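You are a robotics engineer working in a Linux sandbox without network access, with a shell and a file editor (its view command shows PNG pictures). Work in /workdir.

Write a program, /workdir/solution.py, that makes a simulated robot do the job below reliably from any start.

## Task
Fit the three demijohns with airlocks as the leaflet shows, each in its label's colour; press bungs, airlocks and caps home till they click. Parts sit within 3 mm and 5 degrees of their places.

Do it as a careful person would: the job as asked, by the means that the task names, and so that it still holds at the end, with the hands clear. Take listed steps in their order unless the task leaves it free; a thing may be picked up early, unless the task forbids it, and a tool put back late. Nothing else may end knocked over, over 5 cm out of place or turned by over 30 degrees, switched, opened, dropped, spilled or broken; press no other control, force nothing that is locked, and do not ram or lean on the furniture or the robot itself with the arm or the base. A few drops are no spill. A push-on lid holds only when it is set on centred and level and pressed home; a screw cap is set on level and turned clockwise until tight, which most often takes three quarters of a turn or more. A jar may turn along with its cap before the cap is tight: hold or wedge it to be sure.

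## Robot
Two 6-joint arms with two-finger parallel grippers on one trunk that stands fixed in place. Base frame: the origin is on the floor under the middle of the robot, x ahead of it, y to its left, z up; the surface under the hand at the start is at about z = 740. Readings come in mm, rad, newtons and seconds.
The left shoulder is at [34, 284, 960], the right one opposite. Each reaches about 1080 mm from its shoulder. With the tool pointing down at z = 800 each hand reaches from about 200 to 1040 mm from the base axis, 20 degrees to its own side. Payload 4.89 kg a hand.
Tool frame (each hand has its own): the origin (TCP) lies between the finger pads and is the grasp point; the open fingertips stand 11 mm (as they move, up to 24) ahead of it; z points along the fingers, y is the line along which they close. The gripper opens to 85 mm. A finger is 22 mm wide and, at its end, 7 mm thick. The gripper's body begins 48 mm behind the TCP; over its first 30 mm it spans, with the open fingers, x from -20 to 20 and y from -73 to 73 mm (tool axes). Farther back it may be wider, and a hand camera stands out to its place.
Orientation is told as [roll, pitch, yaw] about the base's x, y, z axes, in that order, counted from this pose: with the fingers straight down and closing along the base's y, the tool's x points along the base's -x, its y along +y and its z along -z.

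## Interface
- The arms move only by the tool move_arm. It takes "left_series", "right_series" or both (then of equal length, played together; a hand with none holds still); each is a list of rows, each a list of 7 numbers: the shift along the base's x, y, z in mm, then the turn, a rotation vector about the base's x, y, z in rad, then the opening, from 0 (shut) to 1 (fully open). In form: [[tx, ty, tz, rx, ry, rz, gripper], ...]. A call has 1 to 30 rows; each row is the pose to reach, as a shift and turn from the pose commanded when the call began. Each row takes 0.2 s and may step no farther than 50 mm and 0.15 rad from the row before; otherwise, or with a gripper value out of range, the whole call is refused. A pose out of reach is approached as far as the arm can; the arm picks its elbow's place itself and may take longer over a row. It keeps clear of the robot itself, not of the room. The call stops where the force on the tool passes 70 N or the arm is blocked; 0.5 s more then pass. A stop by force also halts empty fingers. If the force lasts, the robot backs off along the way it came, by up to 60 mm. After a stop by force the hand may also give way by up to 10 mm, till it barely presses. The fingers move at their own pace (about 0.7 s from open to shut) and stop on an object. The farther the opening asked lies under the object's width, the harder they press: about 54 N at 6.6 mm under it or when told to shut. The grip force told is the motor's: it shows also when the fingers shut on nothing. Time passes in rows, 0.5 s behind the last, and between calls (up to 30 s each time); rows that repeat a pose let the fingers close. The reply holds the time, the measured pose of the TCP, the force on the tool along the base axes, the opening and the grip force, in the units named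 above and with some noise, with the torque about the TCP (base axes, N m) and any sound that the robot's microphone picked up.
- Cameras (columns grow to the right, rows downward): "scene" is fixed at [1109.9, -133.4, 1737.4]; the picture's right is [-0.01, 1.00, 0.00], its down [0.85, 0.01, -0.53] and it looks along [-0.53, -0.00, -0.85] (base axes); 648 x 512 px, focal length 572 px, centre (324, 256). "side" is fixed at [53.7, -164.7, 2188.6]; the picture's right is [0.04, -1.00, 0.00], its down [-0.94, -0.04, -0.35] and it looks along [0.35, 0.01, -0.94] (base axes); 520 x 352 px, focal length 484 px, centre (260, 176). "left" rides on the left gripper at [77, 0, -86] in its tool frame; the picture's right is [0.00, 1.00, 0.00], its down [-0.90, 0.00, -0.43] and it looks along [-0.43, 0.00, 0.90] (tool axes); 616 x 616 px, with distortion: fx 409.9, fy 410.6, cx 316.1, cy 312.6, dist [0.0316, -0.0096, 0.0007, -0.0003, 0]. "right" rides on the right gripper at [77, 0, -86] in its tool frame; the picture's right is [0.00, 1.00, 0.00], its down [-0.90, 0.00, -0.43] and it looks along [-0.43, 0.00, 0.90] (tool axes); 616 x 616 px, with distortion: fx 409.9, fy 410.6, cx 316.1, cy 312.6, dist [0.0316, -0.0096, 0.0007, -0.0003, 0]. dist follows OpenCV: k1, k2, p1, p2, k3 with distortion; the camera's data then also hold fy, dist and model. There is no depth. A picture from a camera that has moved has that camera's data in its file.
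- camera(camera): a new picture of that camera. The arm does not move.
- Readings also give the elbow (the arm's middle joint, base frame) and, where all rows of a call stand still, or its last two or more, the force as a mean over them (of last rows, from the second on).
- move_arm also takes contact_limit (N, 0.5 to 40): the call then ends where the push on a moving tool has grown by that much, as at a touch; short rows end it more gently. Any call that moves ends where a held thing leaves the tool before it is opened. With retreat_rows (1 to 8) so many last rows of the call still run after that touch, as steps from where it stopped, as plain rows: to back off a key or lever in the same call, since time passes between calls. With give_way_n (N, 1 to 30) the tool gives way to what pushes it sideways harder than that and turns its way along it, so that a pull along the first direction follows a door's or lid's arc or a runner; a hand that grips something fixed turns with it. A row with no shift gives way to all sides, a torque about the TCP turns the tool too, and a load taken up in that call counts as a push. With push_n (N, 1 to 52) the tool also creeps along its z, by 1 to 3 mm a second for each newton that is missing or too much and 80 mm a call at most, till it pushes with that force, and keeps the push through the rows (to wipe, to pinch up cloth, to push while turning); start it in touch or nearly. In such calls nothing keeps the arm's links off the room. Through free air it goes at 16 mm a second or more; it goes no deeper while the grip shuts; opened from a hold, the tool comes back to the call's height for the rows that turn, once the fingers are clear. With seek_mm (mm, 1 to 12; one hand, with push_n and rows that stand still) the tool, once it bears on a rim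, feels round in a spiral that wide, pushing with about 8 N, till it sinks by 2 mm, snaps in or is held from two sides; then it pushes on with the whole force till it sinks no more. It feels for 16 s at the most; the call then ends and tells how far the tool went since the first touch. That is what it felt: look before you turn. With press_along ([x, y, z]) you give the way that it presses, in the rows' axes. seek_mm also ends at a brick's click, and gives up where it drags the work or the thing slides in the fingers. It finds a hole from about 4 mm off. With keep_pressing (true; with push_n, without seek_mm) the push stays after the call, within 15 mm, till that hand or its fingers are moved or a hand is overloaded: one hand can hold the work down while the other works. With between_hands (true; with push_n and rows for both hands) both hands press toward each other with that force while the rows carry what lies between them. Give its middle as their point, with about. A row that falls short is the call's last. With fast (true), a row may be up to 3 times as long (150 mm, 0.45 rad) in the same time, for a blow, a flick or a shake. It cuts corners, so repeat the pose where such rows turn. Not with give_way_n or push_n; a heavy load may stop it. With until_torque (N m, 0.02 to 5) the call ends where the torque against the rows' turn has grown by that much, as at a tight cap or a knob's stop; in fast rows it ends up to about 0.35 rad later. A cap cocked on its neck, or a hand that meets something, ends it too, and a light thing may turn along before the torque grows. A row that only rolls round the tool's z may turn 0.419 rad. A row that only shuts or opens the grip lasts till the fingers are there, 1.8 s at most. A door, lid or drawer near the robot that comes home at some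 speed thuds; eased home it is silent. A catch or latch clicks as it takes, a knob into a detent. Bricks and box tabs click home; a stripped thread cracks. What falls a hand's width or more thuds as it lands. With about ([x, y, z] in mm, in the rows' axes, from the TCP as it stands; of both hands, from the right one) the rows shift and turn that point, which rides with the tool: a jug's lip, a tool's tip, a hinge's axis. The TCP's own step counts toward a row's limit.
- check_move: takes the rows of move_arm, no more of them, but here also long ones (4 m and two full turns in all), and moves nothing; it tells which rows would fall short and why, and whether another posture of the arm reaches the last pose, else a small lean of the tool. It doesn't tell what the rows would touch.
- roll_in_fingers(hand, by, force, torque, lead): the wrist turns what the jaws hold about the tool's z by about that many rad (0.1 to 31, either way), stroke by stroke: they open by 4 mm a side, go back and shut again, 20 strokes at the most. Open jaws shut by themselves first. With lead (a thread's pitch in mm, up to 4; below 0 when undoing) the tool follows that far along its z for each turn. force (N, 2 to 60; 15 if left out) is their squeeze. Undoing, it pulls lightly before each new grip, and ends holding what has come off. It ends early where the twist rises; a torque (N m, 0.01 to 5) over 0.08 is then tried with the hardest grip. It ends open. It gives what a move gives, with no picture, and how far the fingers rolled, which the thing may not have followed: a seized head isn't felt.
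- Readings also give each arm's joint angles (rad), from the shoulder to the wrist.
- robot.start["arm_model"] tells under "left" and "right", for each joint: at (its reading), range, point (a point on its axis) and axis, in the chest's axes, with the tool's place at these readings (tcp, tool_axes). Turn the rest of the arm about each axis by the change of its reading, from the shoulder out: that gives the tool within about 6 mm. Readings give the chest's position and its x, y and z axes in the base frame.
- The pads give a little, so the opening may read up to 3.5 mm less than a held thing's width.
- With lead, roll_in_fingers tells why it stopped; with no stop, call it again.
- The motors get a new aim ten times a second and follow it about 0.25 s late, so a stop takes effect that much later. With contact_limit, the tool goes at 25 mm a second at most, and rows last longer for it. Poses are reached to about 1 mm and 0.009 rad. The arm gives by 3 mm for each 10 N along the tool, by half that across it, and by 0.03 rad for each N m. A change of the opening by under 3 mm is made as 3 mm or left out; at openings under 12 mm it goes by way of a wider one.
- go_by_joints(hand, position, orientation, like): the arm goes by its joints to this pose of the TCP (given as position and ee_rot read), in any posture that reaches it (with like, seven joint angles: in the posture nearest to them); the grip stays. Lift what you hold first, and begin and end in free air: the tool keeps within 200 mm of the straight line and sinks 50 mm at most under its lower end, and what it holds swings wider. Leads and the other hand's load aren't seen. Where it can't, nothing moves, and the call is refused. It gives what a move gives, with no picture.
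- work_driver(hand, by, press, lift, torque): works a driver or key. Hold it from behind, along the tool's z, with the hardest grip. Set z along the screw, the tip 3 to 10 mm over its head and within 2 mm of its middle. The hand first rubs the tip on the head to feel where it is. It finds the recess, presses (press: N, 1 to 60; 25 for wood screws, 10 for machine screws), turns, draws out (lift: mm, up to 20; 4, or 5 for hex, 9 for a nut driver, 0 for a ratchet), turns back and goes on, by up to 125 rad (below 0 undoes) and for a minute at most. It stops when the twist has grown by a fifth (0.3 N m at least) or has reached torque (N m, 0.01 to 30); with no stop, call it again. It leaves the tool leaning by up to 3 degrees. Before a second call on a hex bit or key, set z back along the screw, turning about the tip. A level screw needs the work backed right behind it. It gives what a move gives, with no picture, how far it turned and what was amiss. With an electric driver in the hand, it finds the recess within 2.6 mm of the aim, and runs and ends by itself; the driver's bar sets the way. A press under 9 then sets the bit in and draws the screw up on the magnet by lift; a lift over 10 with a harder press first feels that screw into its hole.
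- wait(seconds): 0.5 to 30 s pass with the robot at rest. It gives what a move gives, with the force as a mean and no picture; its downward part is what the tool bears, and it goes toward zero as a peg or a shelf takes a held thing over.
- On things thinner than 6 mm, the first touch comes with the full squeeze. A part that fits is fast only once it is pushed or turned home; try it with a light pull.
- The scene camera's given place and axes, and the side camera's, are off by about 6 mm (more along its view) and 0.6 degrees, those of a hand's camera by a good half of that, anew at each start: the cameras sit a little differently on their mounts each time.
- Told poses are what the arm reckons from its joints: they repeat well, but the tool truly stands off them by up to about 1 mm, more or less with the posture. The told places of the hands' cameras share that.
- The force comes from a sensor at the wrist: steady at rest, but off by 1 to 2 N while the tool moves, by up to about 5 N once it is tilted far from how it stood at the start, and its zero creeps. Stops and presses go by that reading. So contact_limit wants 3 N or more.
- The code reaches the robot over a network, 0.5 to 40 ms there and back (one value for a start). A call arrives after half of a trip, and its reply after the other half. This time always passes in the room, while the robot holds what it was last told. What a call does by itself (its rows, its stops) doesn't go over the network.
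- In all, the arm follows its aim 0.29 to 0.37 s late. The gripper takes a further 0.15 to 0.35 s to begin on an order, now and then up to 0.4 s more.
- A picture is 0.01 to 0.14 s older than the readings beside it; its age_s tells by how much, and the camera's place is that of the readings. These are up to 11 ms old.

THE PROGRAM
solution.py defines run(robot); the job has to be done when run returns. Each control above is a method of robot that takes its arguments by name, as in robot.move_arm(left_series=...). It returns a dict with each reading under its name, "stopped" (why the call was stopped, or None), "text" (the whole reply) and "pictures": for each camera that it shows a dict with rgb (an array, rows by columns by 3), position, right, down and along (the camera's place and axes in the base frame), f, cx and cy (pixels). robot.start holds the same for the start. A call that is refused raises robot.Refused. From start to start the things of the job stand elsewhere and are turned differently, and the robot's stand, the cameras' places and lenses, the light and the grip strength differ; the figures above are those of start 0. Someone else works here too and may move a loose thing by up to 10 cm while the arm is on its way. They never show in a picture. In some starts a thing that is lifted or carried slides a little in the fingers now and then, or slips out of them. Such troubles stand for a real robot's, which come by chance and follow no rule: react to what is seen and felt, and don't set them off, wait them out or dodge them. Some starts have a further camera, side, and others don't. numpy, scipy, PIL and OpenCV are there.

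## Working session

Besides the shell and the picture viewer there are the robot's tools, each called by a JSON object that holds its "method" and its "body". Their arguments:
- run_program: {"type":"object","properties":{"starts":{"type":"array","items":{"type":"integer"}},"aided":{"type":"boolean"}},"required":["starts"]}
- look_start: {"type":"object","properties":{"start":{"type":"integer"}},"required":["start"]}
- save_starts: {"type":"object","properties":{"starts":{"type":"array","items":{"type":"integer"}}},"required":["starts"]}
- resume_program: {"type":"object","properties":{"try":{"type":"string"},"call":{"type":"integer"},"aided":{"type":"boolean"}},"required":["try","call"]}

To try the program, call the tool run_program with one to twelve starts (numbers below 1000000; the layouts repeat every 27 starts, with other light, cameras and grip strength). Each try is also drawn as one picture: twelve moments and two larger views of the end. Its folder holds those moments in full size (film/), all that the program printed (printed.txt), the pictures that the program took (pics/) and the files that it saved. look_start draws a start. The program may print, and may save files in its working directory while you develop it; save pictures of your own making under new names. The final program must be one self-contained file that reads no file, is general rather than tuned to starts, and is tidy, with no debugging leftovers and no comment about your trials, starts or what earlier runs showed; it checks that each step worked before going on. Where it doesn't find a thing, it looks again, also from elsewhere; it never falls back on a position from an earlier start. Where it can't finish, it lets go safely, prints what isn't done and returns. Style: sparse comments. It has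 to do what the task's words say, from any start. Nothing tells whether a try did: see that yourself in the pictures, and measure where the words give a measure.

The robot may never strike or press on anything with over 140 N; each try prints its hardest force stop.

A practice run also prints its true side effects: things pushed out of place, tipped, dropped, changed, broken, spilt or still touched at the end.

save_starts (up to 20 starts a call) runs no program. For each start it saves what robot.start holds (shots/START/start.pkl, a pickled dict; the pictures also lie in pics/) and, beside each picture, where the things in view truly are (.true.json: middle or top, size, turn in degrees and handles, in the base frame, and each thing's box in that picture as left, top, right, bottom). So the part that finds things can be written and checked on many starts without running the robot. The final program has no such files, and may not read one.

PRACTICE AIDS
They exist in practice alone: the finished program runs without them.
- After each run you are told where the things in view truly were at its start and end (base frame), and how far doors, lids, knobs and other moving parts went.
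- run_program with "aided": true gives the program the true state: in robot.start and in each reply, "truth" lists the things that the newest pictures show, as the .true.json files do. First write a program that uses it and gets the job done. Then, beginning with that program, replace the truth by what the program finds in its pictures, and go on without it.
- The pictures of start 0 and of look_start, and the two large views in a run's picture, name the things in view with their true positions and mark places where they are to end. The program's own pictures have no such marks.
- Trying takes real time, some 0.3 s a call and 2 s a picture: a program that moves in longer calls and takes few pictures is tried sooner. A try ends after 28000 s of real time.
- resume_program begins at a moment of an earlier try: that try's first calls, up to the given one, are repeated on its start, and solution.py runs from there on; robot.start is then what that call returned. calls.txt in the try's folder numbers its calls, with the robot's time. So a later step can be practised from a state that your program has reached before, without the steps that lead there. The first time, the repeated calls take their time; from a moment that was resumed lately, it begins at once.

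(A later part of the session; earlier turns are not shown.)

```bash
cd /workdir && wc -l src/*.py && cat tmp/build.sh && cat src/a_model.py
```

```text
  415 src/a_model.py
  406 src/b_vision.py
   93 src/c_hand.py
  394 src/d_scene.py
  479 src/e_job.py
   77 src/z_dev.py
 1864 total
cd /workdir
if [ "$1" = final ]; then cat src/[a-y]_*.py | grep -v '^ *note(' > solution.py; else cat src/*.py > solution.py; fi
python -m py_compile solution.py && (python -m pyflakes solution.py 2>/dev/null; true)
"""Fits three demijohns with collar, bung, airlock, bell float and dust cap.

Lengths are in mm, angles in rad and places in the base frame, unless said otherwise.
"""
import itertools
import re
from collections import Counter
from contextlib import suppress
from dataclasses import dataclass, replace
from functools import cached_property, lru_cache
from typing import NamedTuple

import cv2
import numpy as np
from scipy import ndimage
from scipy.optimize import least_squares
from scipy.sparse.csgraph import dijkstra
from scipy.spatial.transform import Rotation

X, Y, Z = np.eye(3)
DOWN = np.diag([-1.0, 1.0, -1.0])
TABLE = 740.0
WIDEST, PRESSING = 85.0, 24.0    # openings of the gripper
COLOURS = ('red', 'yellow', 'blue')


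class Setback(Exception):
    """A step did not work out and has to be tried afresh."""


class Blocked(Setback):
    """There is no free grasp of a part."""


class Awkward(Setback):
    """The part lies in the fingers so that it can't be fitted."""


# ---------------------------------------------------------------- geometry

def norm(v):
    return np.linalg.norm(v, axis=-1)


def unit(v):
    return v / np.maximum(norm(v), 1e-9)[..., None]


def turn(vector):
    return Rotation.from_rotvec(vector).as_matrix()


def heading(angle):
    return np.array([np.cos(angle), np.sin(angle), 0.0])


def bearing(v):
    return np.arctan2(v[1], v[0])


def crosswise(axis):
    a = unit(np.cross(axis, X if abs(axis[0]) < 0.7 else Y))
    return a, np.cross(axis, a)


def angle_between(a, b):
    return np.arccos(np.clip(a @ b, -1, 1))


def turn_between(a, b):
    """Rotation vectors that take the axes a to the axes b."""
    return Rotation.from_matrix(b @ np.swapaxes(a, -1, -2)).as_rotvec()


def table_grid(xs, ys):
    return np.stack([*np.meshgrid(xs, ys, indexing='ij'), np.full((len(xs), len(ys)), TABLE)], -1)


def slab(start, ray, low, high):
    ray = np.where(abs(ray) < 1e-9, 1e-9, ray)
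    a, b = (low - start) / ray, (high - start) / ray
    return np.minimum(a, b), np.maximum(a, b)


def circle(centre, axis, radius, step=2.0):
    """Points and tangents."""
    angle = np.linspace(0, 2 * np.pi, max(12, int(2 * np.pi * radius / step)), endpoint=False)
    a, b = crosswise(axis)
    radial = np.outer(np.cos(angle), a) + np.outer(np.sin(angle), b)
    return centre + radius * radial, np.cross(axis, radial)


def line(a, b, step=2.0):
    """Points and tangents."""
    count = max(1, int(norm(b - a) / step))
    return (a + np.outer((np.arange(count) + 0.5) / count, b - a), np.tile(unit(b - a), (count, 1)))


def joined(curves):
    return tuple(np.concatenate(column) for column in zip(*curves))


class Tube(NamedTuple):
    foot: np.ndarray
    axis: np.ndarray
    length: float
    outer: float
    inner: float = 0.0

    def ends(self, radius):
        ring = circle(self.foot, self.axis, radius, radius / 4)[0]
        return ring, ring + self.length * self.axis

    def corners(self):
        return np.concatenate(self.ends(self.outer))

    def distance(self, points):
        d = points - self.foot
        along = d @ self.axis
        radial = norm(d - along[..., None] * self.axis) - self.outer
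        axial = np.maximum(-along, along - self.length)
        return (np.hypot(np.maximum(radial, 0), np.maximum(axial, 0))
                + np.minimum(np.maximum(radial, axial), 0))

    def hides(self, points, eye, skin=0.3):
        start, ray = points - self.foot, eye - points
        height, rise = start @ self.axis, ray @ self.axis
        a, b = start - np.outer(height, self.axis), ray - np.outer(rise, self.axis)
        first, last = np.clip(slab(height, rise, skin, self.length - skin), 0, 1)
        nearest = np.clip(-(a * b).sum(-1) / ((b * b).sum(-1) + 1e-9), first, last)
        least, *ends = (norm(a + t[:, None] * b) for t in (nearest, first, last))
        return (first < last) & (least < self.outer - skin) & (np.maximum(*ends) > self.inner + skin)

    def flanks(self, eye):
        """The two straight lines of the outline."""
        flat = eye - self.foot - self.axis * ((eye - self.foot) @ self.axis)
        if norm(flat) < 1.2 * self.outer:
            return []
        cos, u = self.outer / norm(flat), unit(flat)
        feet = [self.foot + self.outer * (cos * u + s * np.sqrt(1 - cos ** 2) * np.cross(self.axis, u))
                for s in (-1, 1)]
        return [line(foot, foot + self.length * self.axis) for foot in feet]


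class Box(NamedTuple):
    centre: np.ndarray
    axes: np.ndarray
    half: np.ndarray

    def lattice(self, step):
        grids = [np.linspace(-h, h, int(np.ceil(2 * h / step)) + 1) for h in self.half]
        return self.centre + np.array(list(itertools.product(*grids))) @ self.axes.T

    def corners(self):
        return self.lattice(1e4)

    def distance(self, points):
        d = abs((points - self.centre) @ self.axes) - self.half
        return norm(np.maximum(d, 0)) + np.minimum(d.max(-1), 0)

    def hides(self, points, eye, skin=0.3):
        first, last = slab((points - self.centre) @ self.axes, (eye - points) @ self.axes,
                           skin - self.half, self.half - skin)
        return np.maximum(first.max(-1), 0) < np.minimum(last.min(-1), 1)


def hidden(points, eye, solids):
    result = np.zeros(len(points), bool)
    for solid in solids:
        result |= solid.hides(points, eye)
    return result


# ---------------------------------------------------------------- the things of the job

class Kind(NamedTuple):
    tubes: tuple    # (outer radius, inner radius, from, to), counted from the foot
    rims: tuple     # (radius, height) of the edges that show
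    radius: float
    length: float
    seat: float     # height of the foot over the table once fitted
    mouth: float    # height of the foot over the table where it begins to engage
    lead: float     # how far it goes in from there before it meets resistance
    depth: float    # how far below its top the fingers may reach while it is fitted
    squeeze: float  # how far under its width the fingers are told to close
    push: float     # N, while it is held; 0 for a part that does not click


KINDS = {
    'collar': Kind(((27, 21, 0, 12),), ((27, 0), (27, 12), (21, 0), (21, 12)),
                   27, 12, 152, 174, 16, 10.5, 5, 0),
    'bung': Kind(((14, 6, 0, 14), (19, 6, 14, 28)), ((19, 14), (19, 28), (6, 28), (12.5, 0)),
                 19, 28, 160, 174, 2.5, 13, 5, 18),
    'airlock': Kind(((5.5, 0, 0, 20), (19, 0, 20, 32), (18.5, 16, 32, 64), (5, 0, 32, 68)),
                    ((19, 20), (19, 32), (18.5, 64), (16, 64)), 19, 68, 168, 188, 6, 36, 8, 48),
    'float': Kind(((11, 0, 0, 31),), ((11, 0), (11, 31)), 11, 31, 208, 236, 18, 8, 4, 0),
    'cap': Kind(((23, 0, 0, 21),), ((23, 0), (23, 21)), 23, 21, 225, 232, 1.2, 17, 9, 40),
}
STEPS = tuple(KINDS)


@dataclass(frozen=True, eq=False)
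class Part:
    kind: str
    colour: str
    centre: np.ndarray
    axis: np.ndarray    # from its foot to its top
    score: float = 1.0

    def __str__(self):
        return f'{self.colour} {self.kind}'

    @property
    def shape(self):
        return KINDS[self.kind]

    @property
    def lying(self):
        return bool(abs(self.axis[2]) < 0.7)

    @property
    def upset(self):
        """Airlocks are laid out on their sides, the other parts upright."""
        return not self.lying if self.kind == 'airlock' else bool(self.axis[2] < 0.7)

    def at(self, height):
        return self.centre + (height - self.shape.length / 2) * self.axis

    def moved(self, shift, spin, pivot):
        R = turn(spin)
        return replace(self, centre=pivot + R @ (self.centre - pivot) + shift, axis=R @ self.axis)

    def seen_from(self, place, axes):
        return replace(self, centre=(self.centre - place) @ axes, axis=self.axis @ axes)

    def carried_to(self, place, axes):
        return replace(self, centre=place + axes @ self.centre, axis=axes @ self.axis)

    def solids(self):
        return [Tube(self.at(low), self.axis, high - low, outer, inner)
                for outer, inner, low, high in self.shape.tubes]

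    def edges(self, eye):
        rims = [circle(self.at(height), self.axis, radius, min(2.0, radius / 8))
                for radius, height in self.shape.rims]
        return joined(rims + [f for tube in self.solids()[:3] for f in tube.flanks(eye)])


def resting(kind, colour, spot, axis):
    """A part that rests on the table with its middle over the spot."""
    part = Part(kind, colour, np.array([spot[0], spot[1], TABLE]), axis)
    lowest = min(min(tube.foot[2], tube.foot[2] + tube.length * axis[2])
                 - tube.outer * np.hypot(axis[0], axis[1]) for tube in part.solids())
    return replace(part, centre=part.centre + Z * (TABLE - lowest))


@dataclass(frozen=True, eq=False)
class Stand:
    centre: np.ndarray
    yaw: float          # the row of demijohns runs along the y of this heading
    colours: tuple
    fitted: frozenset = frozenset()    # (colour, kind)
    focus: str = ''     # the one demijohn whose edges count

    SPACING = 120.0
    BOARD = np.array([60.0, 185.0, 5.0])
    BELLY = ((55, 10, 100), (53, 100, 110), (49, 110, 120), (44, 120, 129), (36, 129, 142))
    NECK = ((28, 0, 142, 152), (19, 15, 152, 174))

    @property
    def axes(self):
        return turn(Z * self.yaw)

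    @property
    def top(self):
        return TABLE + max([174] + [KINDS[k].seat + KINDS[k].length for _, k in self.fitted])

    def jar(self, colour):
        return self.centre + self.axes[:, 1] * self.SPACING * (self.colours.index(colour) - 1)

    def seat(self, kind, colour):
        shape = KINDS[kind]
        return Part(kind, 'white' if kind == 'float' else colour,
                    self.jar(colour) + Z * (shape.seat + shape.length / 2), Z)

    def hull(self, margin=0.0):
        height = (self.top - TABLE) / 2
        return Box(self.centre + Z * height, self.axes, np.append(self.BOARD[:2] + margin, height))

    def with_parts(self, parts):
        return replace(self, fitted=self.fitted | set(parts))

    def moved(self, shift, spin, pivot):
        return replace(self, centre=pivot + turn(spin) @ (self.centre - pivot) + shift,
                       yaw=self.yaw + spin[2])

    def neck(self, colour):
        return [Tube(self.jar(colour) + Z * low, Z, high - low, outer, inner)
                for outer, inner, low, high in self.NECK]

    def solids(self):
        solids = [Box(self.centre + Z * self.BOARD[2], self.axes, self.BOARD)]
        solids += [Box(self.centre + self.axes @ [0, y, 40], self.axes, np.array([35.0, 5, 30]))
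                   for y in self.SPACING * (np.arange(4) - 1.5)]
        for colour in self.colours:
            solids += [Tube(self.jar(colour) + Z * low, Z, high - low, radius)
                       for radius, low, high in self.BELLY] + self.neck(colour)
        return solids + [s for colour, kind in self.fitted for s in self.seat(kind, colour).solids()]

    def edges(self, eye):
        corners = [self.centre + self.axes @ (self.BOARD * [x, y, 2])
                   for x, y in ((-1, -1), (1, -1), (1, 1), (-1, 1))]
        curves = [] if self.focus else [line(corners[i - 1], corners[i], 5.0) for i in range(4)]
        for colour in [self.focus] if self.focus else self.colours:
            rims = [(19, 174), (15, 174)] * ((colour, 'bung') not in self.fitted)
            rims += [(28, 152)] * ((colour, 'collar') not in self.fitted)
            curves += [circle(self.jar(colour) + Z * height, Z, radius) for radius, height in rims]
            curves += [f for tube in self.neck(colour) for f in tube.flanks(eye)]
            curves += [self.seat(kind, colour).edges(eye) for kind in ('bung', 'airlock', 'cap')
                       if (colour, kind) in self.fitted]
        return joined(curves)


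# ---------------------------------------------------------------- the robot's shape

def fingertip(opening):
    """How far the fingertips stand ahead of the TCP."""
    return np.sqrt(57.5 ** 2 - (opening / 2 - 5.7) ** 2) - 33.0


def gripper_boxes(opening):
    """In the tool frame: the two pads, the other links, and the camera with its fittings."""
    h, tip = opening / 2, fingertip(opening)
    knee, crank = (h + 25, tip - 50), (58 + 0.07 * opening, -63 - 0.29 * opening)
    bars = [((h + 3.5, tip), (h + 3.5, tip - 38), 3.5, 11), ((h + 9.5, tip - 6), (h + 9.5, tip - 44), 3.5, 10),
            ((h + 2, tip - 43), (h + 30, tip - 51), 7, 15), (knee, crank, 7, 12),
            ((h + 7, tip - 44), (13, -78), 7, 20), ((0, -60), (30, -60), 12, 20)]
    boxes = []
    for (a, b, thick, wide), side in itertools.product(bars, (1, -1)):
        a, b = np.array([0, side * a[0], a[1]]), np.array([0, side * b[0], b[1]])
        along = unit(b - a)
        boxes.append(Box((a + b) / 2, np.stack([X, np.cross(along, X), along], 1),
                         np.array([wide, thick, norm(b - a) / 2])))
    return boxes + [Box(np.array([-44.0, 0, -104]), np.eye(3), np.array([13.0, 18, 22])),
                    Box(np.array([81.0, 0, -98]), turn(-Y * 0.44), np.array([14.0, 18, 13]))]


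@lru_cache(maxsize=64)
def gripper_points(opening, step):
    """Points in the fingertips, and in the rest of the gripper."""
    clouds = [box.lattice(step) for box in gripper_boxes(opening)]
    return np.concatenate(clouds[:4]), np.concatenate(clouds[4:])


class Kinematics:
    """Closed-form model of one arm, elbow up.

    A posture is (heading, shoulder, elbow, wrist rise, wrist side tilt, tool roll).
    """

    def __init__(self, model, chest):
        point, axis = np.array(model['point']), np.array(model['axis'])
        lateral = axis[1]
        self.base = point[0] + chest
        self.upper = norm(np.cross(point[3] - point[1], lateral))
        self.fore = norm(np.cross(point[4] - point[3], lateral))
        self.offset = (point[5] - point[0]) @ lateral
        self.upper_offset = (point[1] - point[0]) @ lateral
        self.wrist = abs((point[6] - point[5]) @ axis[5])
        self.tool = abs((np.array(model['tcp']) - point[5]) @ axis[6])
        self.limit = np.array(model['range'])[:, 1]

    def inverse(self, place, axes):
        """Postures for poses, and whether each is comfortably within reach."""
        z = axes[..., 2]
        d = place - self.tool * z - self.base
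        flat = np.maximum(np.hypot(d[..., 0], d[..., 1]), abs(self.offset))
        head = np.arctan2(d[..., 1], d[..., 0]) - np.arcsin(self.offset / flat)
        u = np.stack([np.cos(head), np.sin(head), 0 * head], -1)
        n = np.cross(Z, u)
        a = unit(np.cross(z, n))
        rise = np.arctan2(a[..., 2], (a * u).sum(-1))
        side = np.arcsin(np.clip((z * n).sum(-1), -1, 1))
        roll = np.arctan2((axes[..., 1] * a).sum(-1), -(axes[..., 0] * a).sum(-1))
        e = d - self.wrist * a
        out, up = (e * u).sum(-1), e[..., 2]
        bend = (out ** 2 + up ** 2 - self.upper ** 2 - self.fore ** 2) / (2 * self.upper * self.fore)
        elbow = np.arccos(np.clip(bend, -1, 1))
        shoulder = np.arctan2(out, up) - np.arctan2(self.fore * np.sin(elbow),
                                                    self.upper + self.fore * np.cos(elbow))
        ok = ((abs(head) < 1.6) & (shoulder > -0.7) & (shoulder < self.limit[1] - 0.1)
              & (elbow > 0.28) & (elbow < self.limit[3] - 0.25) & (flat > abs(self.offset) + 90)
              & (shoulder + elbow + rise < self.limit[4] - 0.2) & (rise > -1.0) & (rise < 1.85)
              & (abs(side) < 1.0) & (abs(roll) < self.limit[6] - 0.06))
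        return np.stack([head, shoulder, elbow, rise, side, roll], -1), ok

    def forward(self, posture):
        """Tool place, tool axes, and the centres and radii of balls that fill the arm."""
        head, shoulder, elbow, rise, side, roll = (v[..., None] for v in np.moveaxis(posture, -1, 0))
        u = np.cos(head) * X + np.sin(head) * Y
        n = np.cross(Z, u)
        knee = self.base + self.upper * (np.sin(shoulder) * u + np.cos(shoulder) * Z)
        wrist1 = knee + self.fore * (np.sin(shoulder + elbow) * u + np.cos(shoulder + elbow) * Z)
        a = np.cos(rise) * u + np.sin(rise) * Z
        wrist2 = wrist1 + self.offset * n
        wrist3 = wrist2 + self.wrist * a
        z = np.cos(side) * np.cross(n, a) + np.sin(side) * n
        x = np.sin(roll) * np.cross(a, z) - np.cos(roll) * a
        upper = self.upper_offset * n
        links = [(self.base + upper, knee + upper, 58, 10), (knee + upper, knee, 60, 4), (knee, wrist1, 43, 12),
                 (wrist1 - 0.12 * self.offset * n, wrist2, 44, 5), (wrist2 - 12 * a, wrist3 + 8 * a, 44, 5),
                 (wrist3 - 20 * z, wrist3 + 132 * z, 41, 8)]
        balls = np.concatenate([np.linspace(p, q, count, axis=-2) for p, q, _, count in links], -2)
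        radii = np.concatenate([[radius] * count for _, _, radius, count in links])
        return wrist3 + self.tool * z, np.stack([x, np.cross(z, x), z], -1), balls, radii
```

```bash
cd /workdir && cat src/b_vision.py
```

```text
# ---------------------------------------------------------------- vision

def disc(radius):
    return cv2.getStructuringElement(cv2.MORPH_ELLIPSE, (2 * int(radius) + 1,) * 2)


def morph(mask, operation, radius):
    return cv2.morphologyEx(mask.astype(np.uint8), operation, disc(radius)) > 0


def sample(image, pixels):
    return cv2.remap(image, pixels.astype(np.float32), None, cv2.INTER_LINEAR)


def fill_hull(canvas, pixels, value=1):
    hull = cv2.convexHull(np.clip(pixels * 16, -1e5, 1e5).round().astype(np.int32))
    cv2.fillConvexPoly(canvas, hull, value, shift=4)
    return canvas


def told_pose(data):
    u, _, v = np.linalg.svd(np.stack([data['right'], data['down'], data['along']], 1))
    return np.array(data['position'], float), u @ v


def white_balance(rgb):
    """Gains that make the table grey."""
    smooth = cv2.GaussianBlur(rgb[:len(rgb) // 2].astype(np.float32), (0, 0), 3.0).reshape(-1, 3)
    value = smooth.max(1)
    dull = smooth[(value - smooth.min(1) < 0.25 * value) & (value < 190)]
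    if len(dull) < 1000:
        return np.ones(3)
    ratio = np.median(dull / (dull.mean(1, keepdims=True) + 1e-3), axis=0)
    return 1 / ratio


class Picture:
    """A picture of a hand's camera, with the pose of that hand."""

    def __init__(self, data, hand, opening):
        self.data, self.hand, self.opening = data, hand, opening
        self.size = np.array(data['rgb'].shape[1::-1])
        self.focal = np.array([data['f'], data.get('fy', data['f'])])
        self.middle = np.array([data['cx'], data['cy']])
        self.lens = np.array(data.get('dist', np.zeros(5)), float)
        self.told = told_pose(data)
        self.tool_axes = self.told[1] @ hand.mount[1].T
        self.tool_place = self.told[0] - self.tool_axes @ hand.mount[0]
        self.correct(hand.correction)
        self.parts = []

    def afresh(self):
        """The same picture without what has been worked out from its pixels."""
        picture = Picture(self.data, self.hand, self.opening)
        picture.parts = self.parts
        return picture

    def correct(self, correction):
        self.eye = self.told[0] + self.told[1] @ correction[:3]
        self.axes = self.told[1] @ turn(correction[3:])

    def project(self, points):
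        local = (points - self.eye) @ self.axes
        flat = local[..., :2] / np.maximum(local[..., 2:], 1.0)
        x, y = np.moveaxis(flat, -1, 0)
        k1, k2, p1, p2, k3 = self.lens
        r2 = np.minimum(x * x + y * y, 1.5)
        skew = np.stack([2 * p1 * x * y + p2 * (r2 + 2 * x * x), p1 * (r2 + 2 * y * y) + 2 * p2 * x * y], -1)
        bent = flat * (1 + r2 * (k1 + r2 * (k2 + r2 * k3)))[..., None] + skew
        return np.where(local[..., 2:] > 1.0, bent * self.focal + self.middle, -1e3)

    def on_level(self, pixel, z):
        flat = cv2.undistortPoints(((pixel - self.middle) / self.focal)[None, None], np.eye(3), self.lens)
        ray = self.axes @ np.append(flat, 1)
        return self.eye + ray * (z - self.eye[2]) / min(ray[2], -1e-3)

    @cached_property
    def gripper(self):
        """The fingers as solids; the pads keep their faces, so that a held part shows."""
        boxes = gripper_boxes(self.opening)[:-2]
        boxes[:2] = [Box(box.centre + 1.5 * Y * np.sign(box.centre[1]), box.axes, box.half + 1.5) for box in boxes[:2]]
        return [Box(self.tool_place + self.tool_axes @ box.centre, self.tool_axes @ box.axes, box.half)
                for box in boxes]

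    def shows(self, points, solids, border=5):
        pixels = self.project(points)
        inside = ((pixels > border) & (pixels < self.size - 1 - border)).all(-1)
        inside[inside] = ~hidden(points[inside], self.eye, solids)
        return inside

    def silhouette(self, solids, margin=0):
        canvas = np.zeros(self.size[::-1], np.uint8)
        for solid in solids:
            corners = solid.corners()
            corners = corners[(corners - self.eye) @ self.axes[:, 2] > 15]
            if len(corners) > 2:
                fill_hull(canvas, self.project(corners))
        return morph(canvas, cv2.MORPH_DILATE, margin)

    def clear_of(self, solids):
        return ~(self.silhouette(self.gripper, 4) | self.silhouette(solids, 2))

    @cached_property
    def rgb(self):
        return (self.data['rgb'] * self.hand.balance).astype(np.float32)

    @cached_property
    def hsv(self):
        smooth = cv2.GaussianBlur(self.rgb, (0, 0), 0.8)
        return cv2.split(cv2.cvtColor(smooth, cv2.COLOR_RGB2HSV))

    @cached_property
    def gradient(self):
        """Along columns and rows, for each colour, relative to the brightness."""
        smooth = cv2.GaussianBlur(self.rgb, (0, 0), 0.9)
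        level = cv2.GaussianBlur(self.rgb.max(2), (0, 0), 8.0)[..., None] + 30
        return [cv2.Sobel(smooth, -1, dx, 1 - dx) / (8 * level) for dx in (1, 0)]

    @cached_property
    def table(self):
        """Bare table top: wide, smooth, grey and fairly dark."""
        smooth = cv2.GaussianBlur(self.rgb, (0, 0), 2.0)
        value = smooth.max(2)
        log = np.log(smooth.mean(2) + 20)
        slope = np.hypot(cv2.Sobel(log, -1, 1, 0), cv2.Sobel(log, -1, 0, 1)) / 8
        plain = (slope < 0.018) & (value - smooth.min(2) < 0.1 * value + 3) & (value < 200)
        labels, count = ndimage.label(morph(plain & self.clear_of([]), cv2.MORPH_OPEN, 5))
        if not count:
            return plain & False
        index = np.arange(1, count + 1)
        area, level = np.bincount(labels.ravel())[1:], ndimage.mean(value, labels, index)
        usual = level[np.argmax(area / level ** 2)]
        return morph(np.isin(labels, index[(area > 600) & (level < 1.4 * usual)]), cv2.MORPH_DILATE, 3)

    @cached_property
    def masks(self):
        hue, saturation, value = self.hsv
        weight = cv2.resize(self.table.astype(np.float32), None, fx=0.125, fy=0.125, interpolation=cv2.INTER_AREA)
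        small = cv2.resize(value * self.table, weight.shape[::-1], interpolation=cv2.INTER_AREA)
        ground = ((cv2.GaussianBlur(small, (0, 0), 4) + 0.1) / (cv2.GaussianBlur(weight, (0, 0), 4) + 1e-3))
        ground = cv2.resize(ground, tuple(self.size))
        lit = value * saturation > 16
        return {'red': lit & (saturation > 0.42) & ((hue < 16) | (hue > 345)),
                'yellow': lit & (saturation > 0.5) & (hue > 38) & (hue < 68),
                'blue': lit & (saturation > 0.35) & (hue > 200) & (hue < 238),
                'white': (saturation < 0.22) & (value > 1.25 * ground + 12),
                'wood': lit & (saturation > 0.18) & (saturation < 0.65) & (hue > 18) & (hue < 48)}


class Fit(NamedTuple):
    thing: object
    support: float    # share of the edges in view that the picture bears out
    count: int


def twist(shift=(0, 0, 0), spin=(0, 0, 0)):
    return np.concatenate([shift, spin]).astype(float)


def edge_profiles(picture, points, tangents, reach):
    """Offsets across each edge, the strength of the picture's edges there, and the normals."""
    pixels = picture.project(points)
    along = unit(picture.project(points + 0.05 * tangents) - pixels)
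    normals = along[:, ::-1] * [-1, 1]
    offsets = np.arange(-reach - 1, reach + 1.5, 1.0)
    places = pixels[:, None] + offsets[:, None] * normals[:, None]
    gx, gy = (sample(g, places) for g in picture.gradient)
    across, lengthwise = (norm(gx * v[:, :1, None] + gy * v[:, 1:, None]) for v in (normals, along))
    before, here, after = across[:, :-2], across[:, 1:-1], across[:, 2:]
    peak = (here >= before) & (here > after) & (here > 1.8 * lengthwise[:, 1:-1])
    strength = peak * here ** 2 / (here ** 2 + 0.025 ** 2)
    fine = 0.5 * (after - before) / np.maximum(2 * here - before - after, 1e-6)
    return offsets[1:-1] + np.clip(fine, -0.5, 0.5), strength, normals


def fit_edges(picture, thing, pivot, motions, others=(), search=True):
    """Moves a model till its edges lie on the picture's.

    motions are twists about the pivot; the search goes up to once each of them, either way.
    """
    motions = np.array(motions)
    screens = picture.gripper + list(others)
    support, count = 0.0, 0
    for span in (1.0, 0.25) * search + (0, 0, 0):
        points, tangents = thing.edges(picture.eye)
        seen = picture.shows(points, screens + thing.solids())
        points, tangents, count = points[seen], tangents[seen], int(seen.sum())
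        if count < 20:
            return Fit(thing, 0.0, count)
        flows = motions[:, None, :3] + np.cross(motions[:, None, 3:], points - pivot)
        flows = (picture.project(points + 0.01 * flows) - picture.project(points)) * 100
        reach = int(min(span * norm(flows).sum(0).max(), 70)) + 3
        offsets, strength, normals = edge_profiles(picture, points, tangents, reach)
        effect = (flows * normals).sum(-1).T
        rows = np.arange(count)
        if span:
            sweep = span * np.percentile(abs(effect), 90, axis=0)
            ticks = np.clip(np.ceil(sweep), 1, 11).astype(int)
            width = 1.0 + 1.5 * (sweep / ticks).max()
            tent = -(np.arange(-int(width), int(width) + 1) / width) ** 2
            score = ndimage.grey_dilation(strength, structure=tent[None], mode='constant')
            trials = np.array(list(itertools.product(*[np.linspace(-span, span, 2 * t + 1) for t in ticks])))
            columns = np.clip((trials @ effect.T).round().astype(int) + reach, 0, 2 * reach)
            amount = trials[np.argmax(score[rows, columns].mean(1) - 0.01 * norm(trials))]
        else:
            best = np.argmax(strength / (1 + (offsets / 1.5) ** 2), axis=1)
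            gap, trust = offsets[rows, best], strength[rows, best]
            amount = np.zeros(len(motions))
            for _ in range(5):
                weight = trust / (1 + ((gap - effect @ amount) / 0.8) ** 2)
                amount = np.linalg.solve((effect.T * weight) @ effect + 4 * np.eye(len(motions)),
                                         (effect.T * weight) @ gap)
            support = float(np.mean(trust * (abs(gap - effect @ amount) < 1.5)))
        move = amount @ motions
        thing = thing.moved(move[:3], move[3:], pivot)
    return Fit(thing, support, count)


def refine_resting(picture, part, others, reach=4.0):
    motions = [twist(X * reach), twist(Y * reach)] + [twist(spin=Z * 0.15)] * part.lying
    return fit_edges(picture, part, part.centre, motions, others)


def rest_poses(kinds, hints):
    """Groups of (kind, axis) in which parts can rest, likeliest first."""
    around = [heading(a) for a in np.arange(24) * np.pi / 12]
    groups = [[(kind, Z) for kind in kinds if kind != 'airlock'] + hints,
              [('airlock', axis) for axis in around],
              [('airlock', -Z), ('bung', -Z)] + [(kind, axis) for kind in ('cap', 'float') for axis in around[:12]]
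              + [('bung', unit(axis + Z * rise)) for axis in around for rise in (0, 0.42)]]
    return [[pose for pose in group if pose[0] in kinds] for group in groups]


def match_blob(picture, colour, spot, clear, poses):
    """The resting part whose silhouette best explains the colour round a spot."""
    view = unit(spot - picture.eye)
    frame = np.array(crosswise(view))
    span, size = 76, 46
    ticks = np.arange(-span, span + 1.0)
    pixels = picture.project(spot + np.stack(np.meshgrid(ticks, ticks), -1) @ frame)
    paint, bright, known = (sample(m.astype(np.float32), pixels)
                            for m in (picture.masks[colour] & clear, picture.masks['white'] & clear, clear))

    def flatten(points):
        rays = points - picture.eye
        return (rays * (norm(spot - picture.eye) / (rays @ view))[:, None]) @ frame.T + size

    def draw(points):
        canvas = fill_hull(np.zeros((2 * (2 * size + 1),) * 2, np.uint8), 2 * flatten(points) + 0.5)
        return cv2.resize(canvas.astype(np.float32), None, fx=0.5, fy=0.5, interpolation=cv2.INTER_AREA)

    def overlap(image, template):
        return cv2.matchTemplate(image, template, cv2.TM_CCORR)

    best = Part('', colour, spot, Z, 0.0)
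    for kind, axis in (pose for group in poses if best.score < 0.87 for pose in group):
        part = resting(kind, colour, spot, axis)
        tubes = part.solids()
        body = np.max([draw(t.corners()) for t in tubes[:2]], axis=0)
        if kind == 'collar':
            body -= np.min([draw(end) for end in tubes[0].ends(tubes[0].inner)], axis=0)
        rim = cv2.dilate(body, disc(7)) - cv2.dilate(body, disc(1))
        pale = 0 * body
        if kind == 'airlock':
            cup = draw(tubes[2].corners())
            rim, body, pale = rim * (1 - cup), body * (1 - cup * (axis @ view < 0)), 0.35 * cup * (1 - body)
        elif kind == 'float' and not part.lying:
            top = draw(tubes[0].ends(tubes[0].outer)[int(axis[2] > 0)])
            body, pale = top, 0.2 * (body - top)
        shown = overlap(known, body + pale)
        score = (overlap(paint, body) + overlap(bright, pale)) / (shown + overlap(paint, rim) + 1e-3)
        share = np.minimum(shown / (body + pale).sum(), overlap(known, rim) / (rim.sum() + 1e-3) + 0.1)
        share = np.minimum(share, overlap(known, body) / (body.sum() + 1e-3))
        score *= 0.93 * share if part.upset else 0.5 + 0.5 * share
        row, column = np.unravel_index(score.argmax(), score.shape)
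        if score[row, column] > best.score:
            ray = part.centre + (np.array([column, row]) - (span - size)) @ frame - picture.eye
            centre = picture.eye + ray * (part.centre[2] - picture.eye[2]) / ray[2]
            best = replace(part, centre=centre, score=float(score[row, column]))
    return best


def stands_on_table(picture, part, clear):
    _, saturation, _ = picture.hsv
    outline = picture.silhouette(part.solids())
    away = cv2.distanceTransform((~outline).astype(np.uint8), cv2.DIST_L2, 3)
    away *= norm(part.centre - picture.eye) / picture.focal[0]
    ring = (away > 4) & (away < 12) & clear
    grey = ring & (saturation < 0.25) & ~picture.masks['white']
    return grey.sum() > (0.7 if part.upset else 0.45) * ring.sum() and (picture.table & (away < 25)).any()


def find_parts(picture, screens, wanted, known):
    """The loose parts that a picture shows; wanted tells the kinds for each colour."""
    clear = picture.clear_of(screens)
    near_table = morph(picture.table, cv2.MORPH_DILATE, 14)
    found = []
    for colour, kinds in wanted.items():
        mask = picture.masks[colour]
        if colour == 'white':
            clear = clear & ~picture.silhouette([s for part in found for s in part.solids()], 3)
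        waiting = morph(mask & clear, cv2.MORPH_OPEN, 1)
        for _ in range(40):
            count, labels, stats, middles = cv2.connectedComponentsWithStats(waiting.astype(np.uint8))
            if count < 2:
                break
            blob = 1 + np.argmax(stats[1:, cv2.CC_STAT_AREA])
            spot = picture.on_level(middles[blob], TABLE + 15)
            distance = norm(spot - picture.eye)
            area = stats[blob, cv2.CC_STAT_AREA] * (distance / picture.focal[0]) ** 2
            used = labels == blob
            if 150 < area < 9000 and distance < 720 and (used & near_table).any():
                hints = [(p.kind, p.axis) for p in known
                         if p.colour == colour and p.axis[2] < 0.7 and norm(p.centre - spot) < 45]
                part = match_blob(picture, colour, spot, clear, rest_poses(kinds, hints))
                if part.score > 0.66:
                    part, support, _ = refine_resting(picture, part, screens)
                    covered = picture.silhouette(part.solids(), 3)
                    if (support > 0.25 and (covered & used).sum() > 0.25 * used.sum()
                            and stands_on_table(picture, part, clear)):
                        found.append(part)
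                        used, clear = covered, clear & ~(covered & mask)
            waiting &= ~used
    return found


def colour_share(picture, part, screens):
    """How much of a part's outline shows its colour; None where the picture can't tell."""
    points = part.edges(picture.eye)[0]
    points = points[~hidden(points, picture.eye, part.solids())]
    seen = picture.shows(points, picture.gripper + screens)
    if seen.mean() < 0.35:
        return None
    mask = morph(picture.masks[part.colour], cv2.MORPH_DILATE, 3).astype(np.float32)
    return float(sample(mask, picture.project(points[seen])[None]).mean())


def hollow_end(picture, part):
    """Whether the end of a cap or float that faces the camera is the open one."""
    sign = np.sign((picture.eye - part.centre) @ part.axis)
    face = part.centre + sign * part.axis * part.shape.length / 2
    ticks = np.linspace(-1, 1, 31)
    grid = np.stack(np.meshgrid(ticks, ticks), -1).reshape(-1, 2)
    grid = grid[norm(grid) <= 1] * (part.shape.radius - 1.5)
    points = face + grid @ np.array(crosswise(part.axis))
    seen = picture.shows(points, picture.gripper)
    shade = np.log(sample(cv2.GaussianBlur(picture.rgb.mean(2), (0, 0), 1.2), picture.project(points[seen])[None])[0] + 10)
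    basis = np.column_stack([np.ones(seen.sum()), grid[seen], grid[seen] ** 2, grid[seen].prod(1)])
    return np.std(shade - basis @ np.linalg.lstsq(basis, shade, rcond=None)[0])


def track_stand(picture, stand, pivot, others=(), reach=5.0):
    return fit_edges(picture, stand, pivot, [twist(X * reach), twist(Y * reach), twist(spin=Z * reach / 200)], others)


def find_stand(pictures):
    """Looks for the three coloured bands in a row; gives a rough stand, or None."""
    step = 5.0
    spots = table_grid(np.arange(350, 1100, step), np.arange(-650, 550, step))
    evidence = {colour: np.zeros(spots.shape[:2], np.float32) for colour in COLOURS}
    for picture in pictures:
        facing = unit((picture.eye - spots) * [1, 1, 0])
        sideways = np.cross(Z, facing)
        layers = np.dstack([picture.masks[c] for c in COLOURS]).astype(np.float32)
        votes = 0
        for angle, (height, weight) in itertools.product(np.linspace(-0.9, 0.9, 7),
                                                         ((16, 1), (26, 1), (36, 1), (50, -1), (-8, -1))):
            radial = np.cos(angle) * facing + np.sin(angle) * sideways
            votes = votes + weight * sample(layers, picture.project(spots + 53 * radial + Z * height)) / 21
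        for i, colour in enumerate(COLOURS):
            evidence[colour] = np.maximum(evidence[colour], votes[..., i])
    best = (0.25, None)
    for yaw, colours in itertools.product(np.radians(np.arange(-60, 61, 2)), itertools.permutations(COLOURS)):
        offset = np.round(heading(yaw + np.pi / 2)[:2] * Stand.SPACING / step).astype(int)
        score = np.cbrt(np.prod([np.roll(evidence[c], (1 - i) * offset, (0, 1))
                                 for i, c in enumerate(colours)], axis=0))
        index = np.unravel_index(score.argmax(), score.shape)
        if score[index] > best[0]:
            best = (score[index], Stand(spots[index], yaw, colours))
    return best[1]


def calibrate(sightings):
    """The correction to a camera's told pose that makes its (picture, part) sightings agree."""
    anchors, rows = [], []
    for picture, part in sightings:
        top = part.at(part.shape.length)
        same = [i for i, (name, place) in enumerate(anchors) if name == str(part) and norm(place - top) < 25]
        if not same:
            anchors.append((str(part), top))
        rows.append((picture, same[0] if same else len(anchors) - 1, picture.project(top)))
    places = np.array([place for _, place in anchors])
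    scale = np.array([1, 1, 1, 0.002, 0.002, 0.002])

    def misses(values):
        shifted = places + np.pad(values[6:].reshape(-1, 2), ((0, 0), (0, 1)))
        for picture in {row[0] for row in rows}:
            picture.correct(values[:6] * scale)
        return np.concatenate([values[:6] * 0.05] + [p.project(shifted[i]) - pixel for p, i, pixel in rows])

    values = np.zeros(6 + 2 * len(anchors))
    for loss in ('soft_l1', 'cauchy'):
        values = least_squares(misses, values, loss=loss, f_scale=0.7).x
    return values[:6] * scale, float(np.median(abs(misses(values)[6:])))
```

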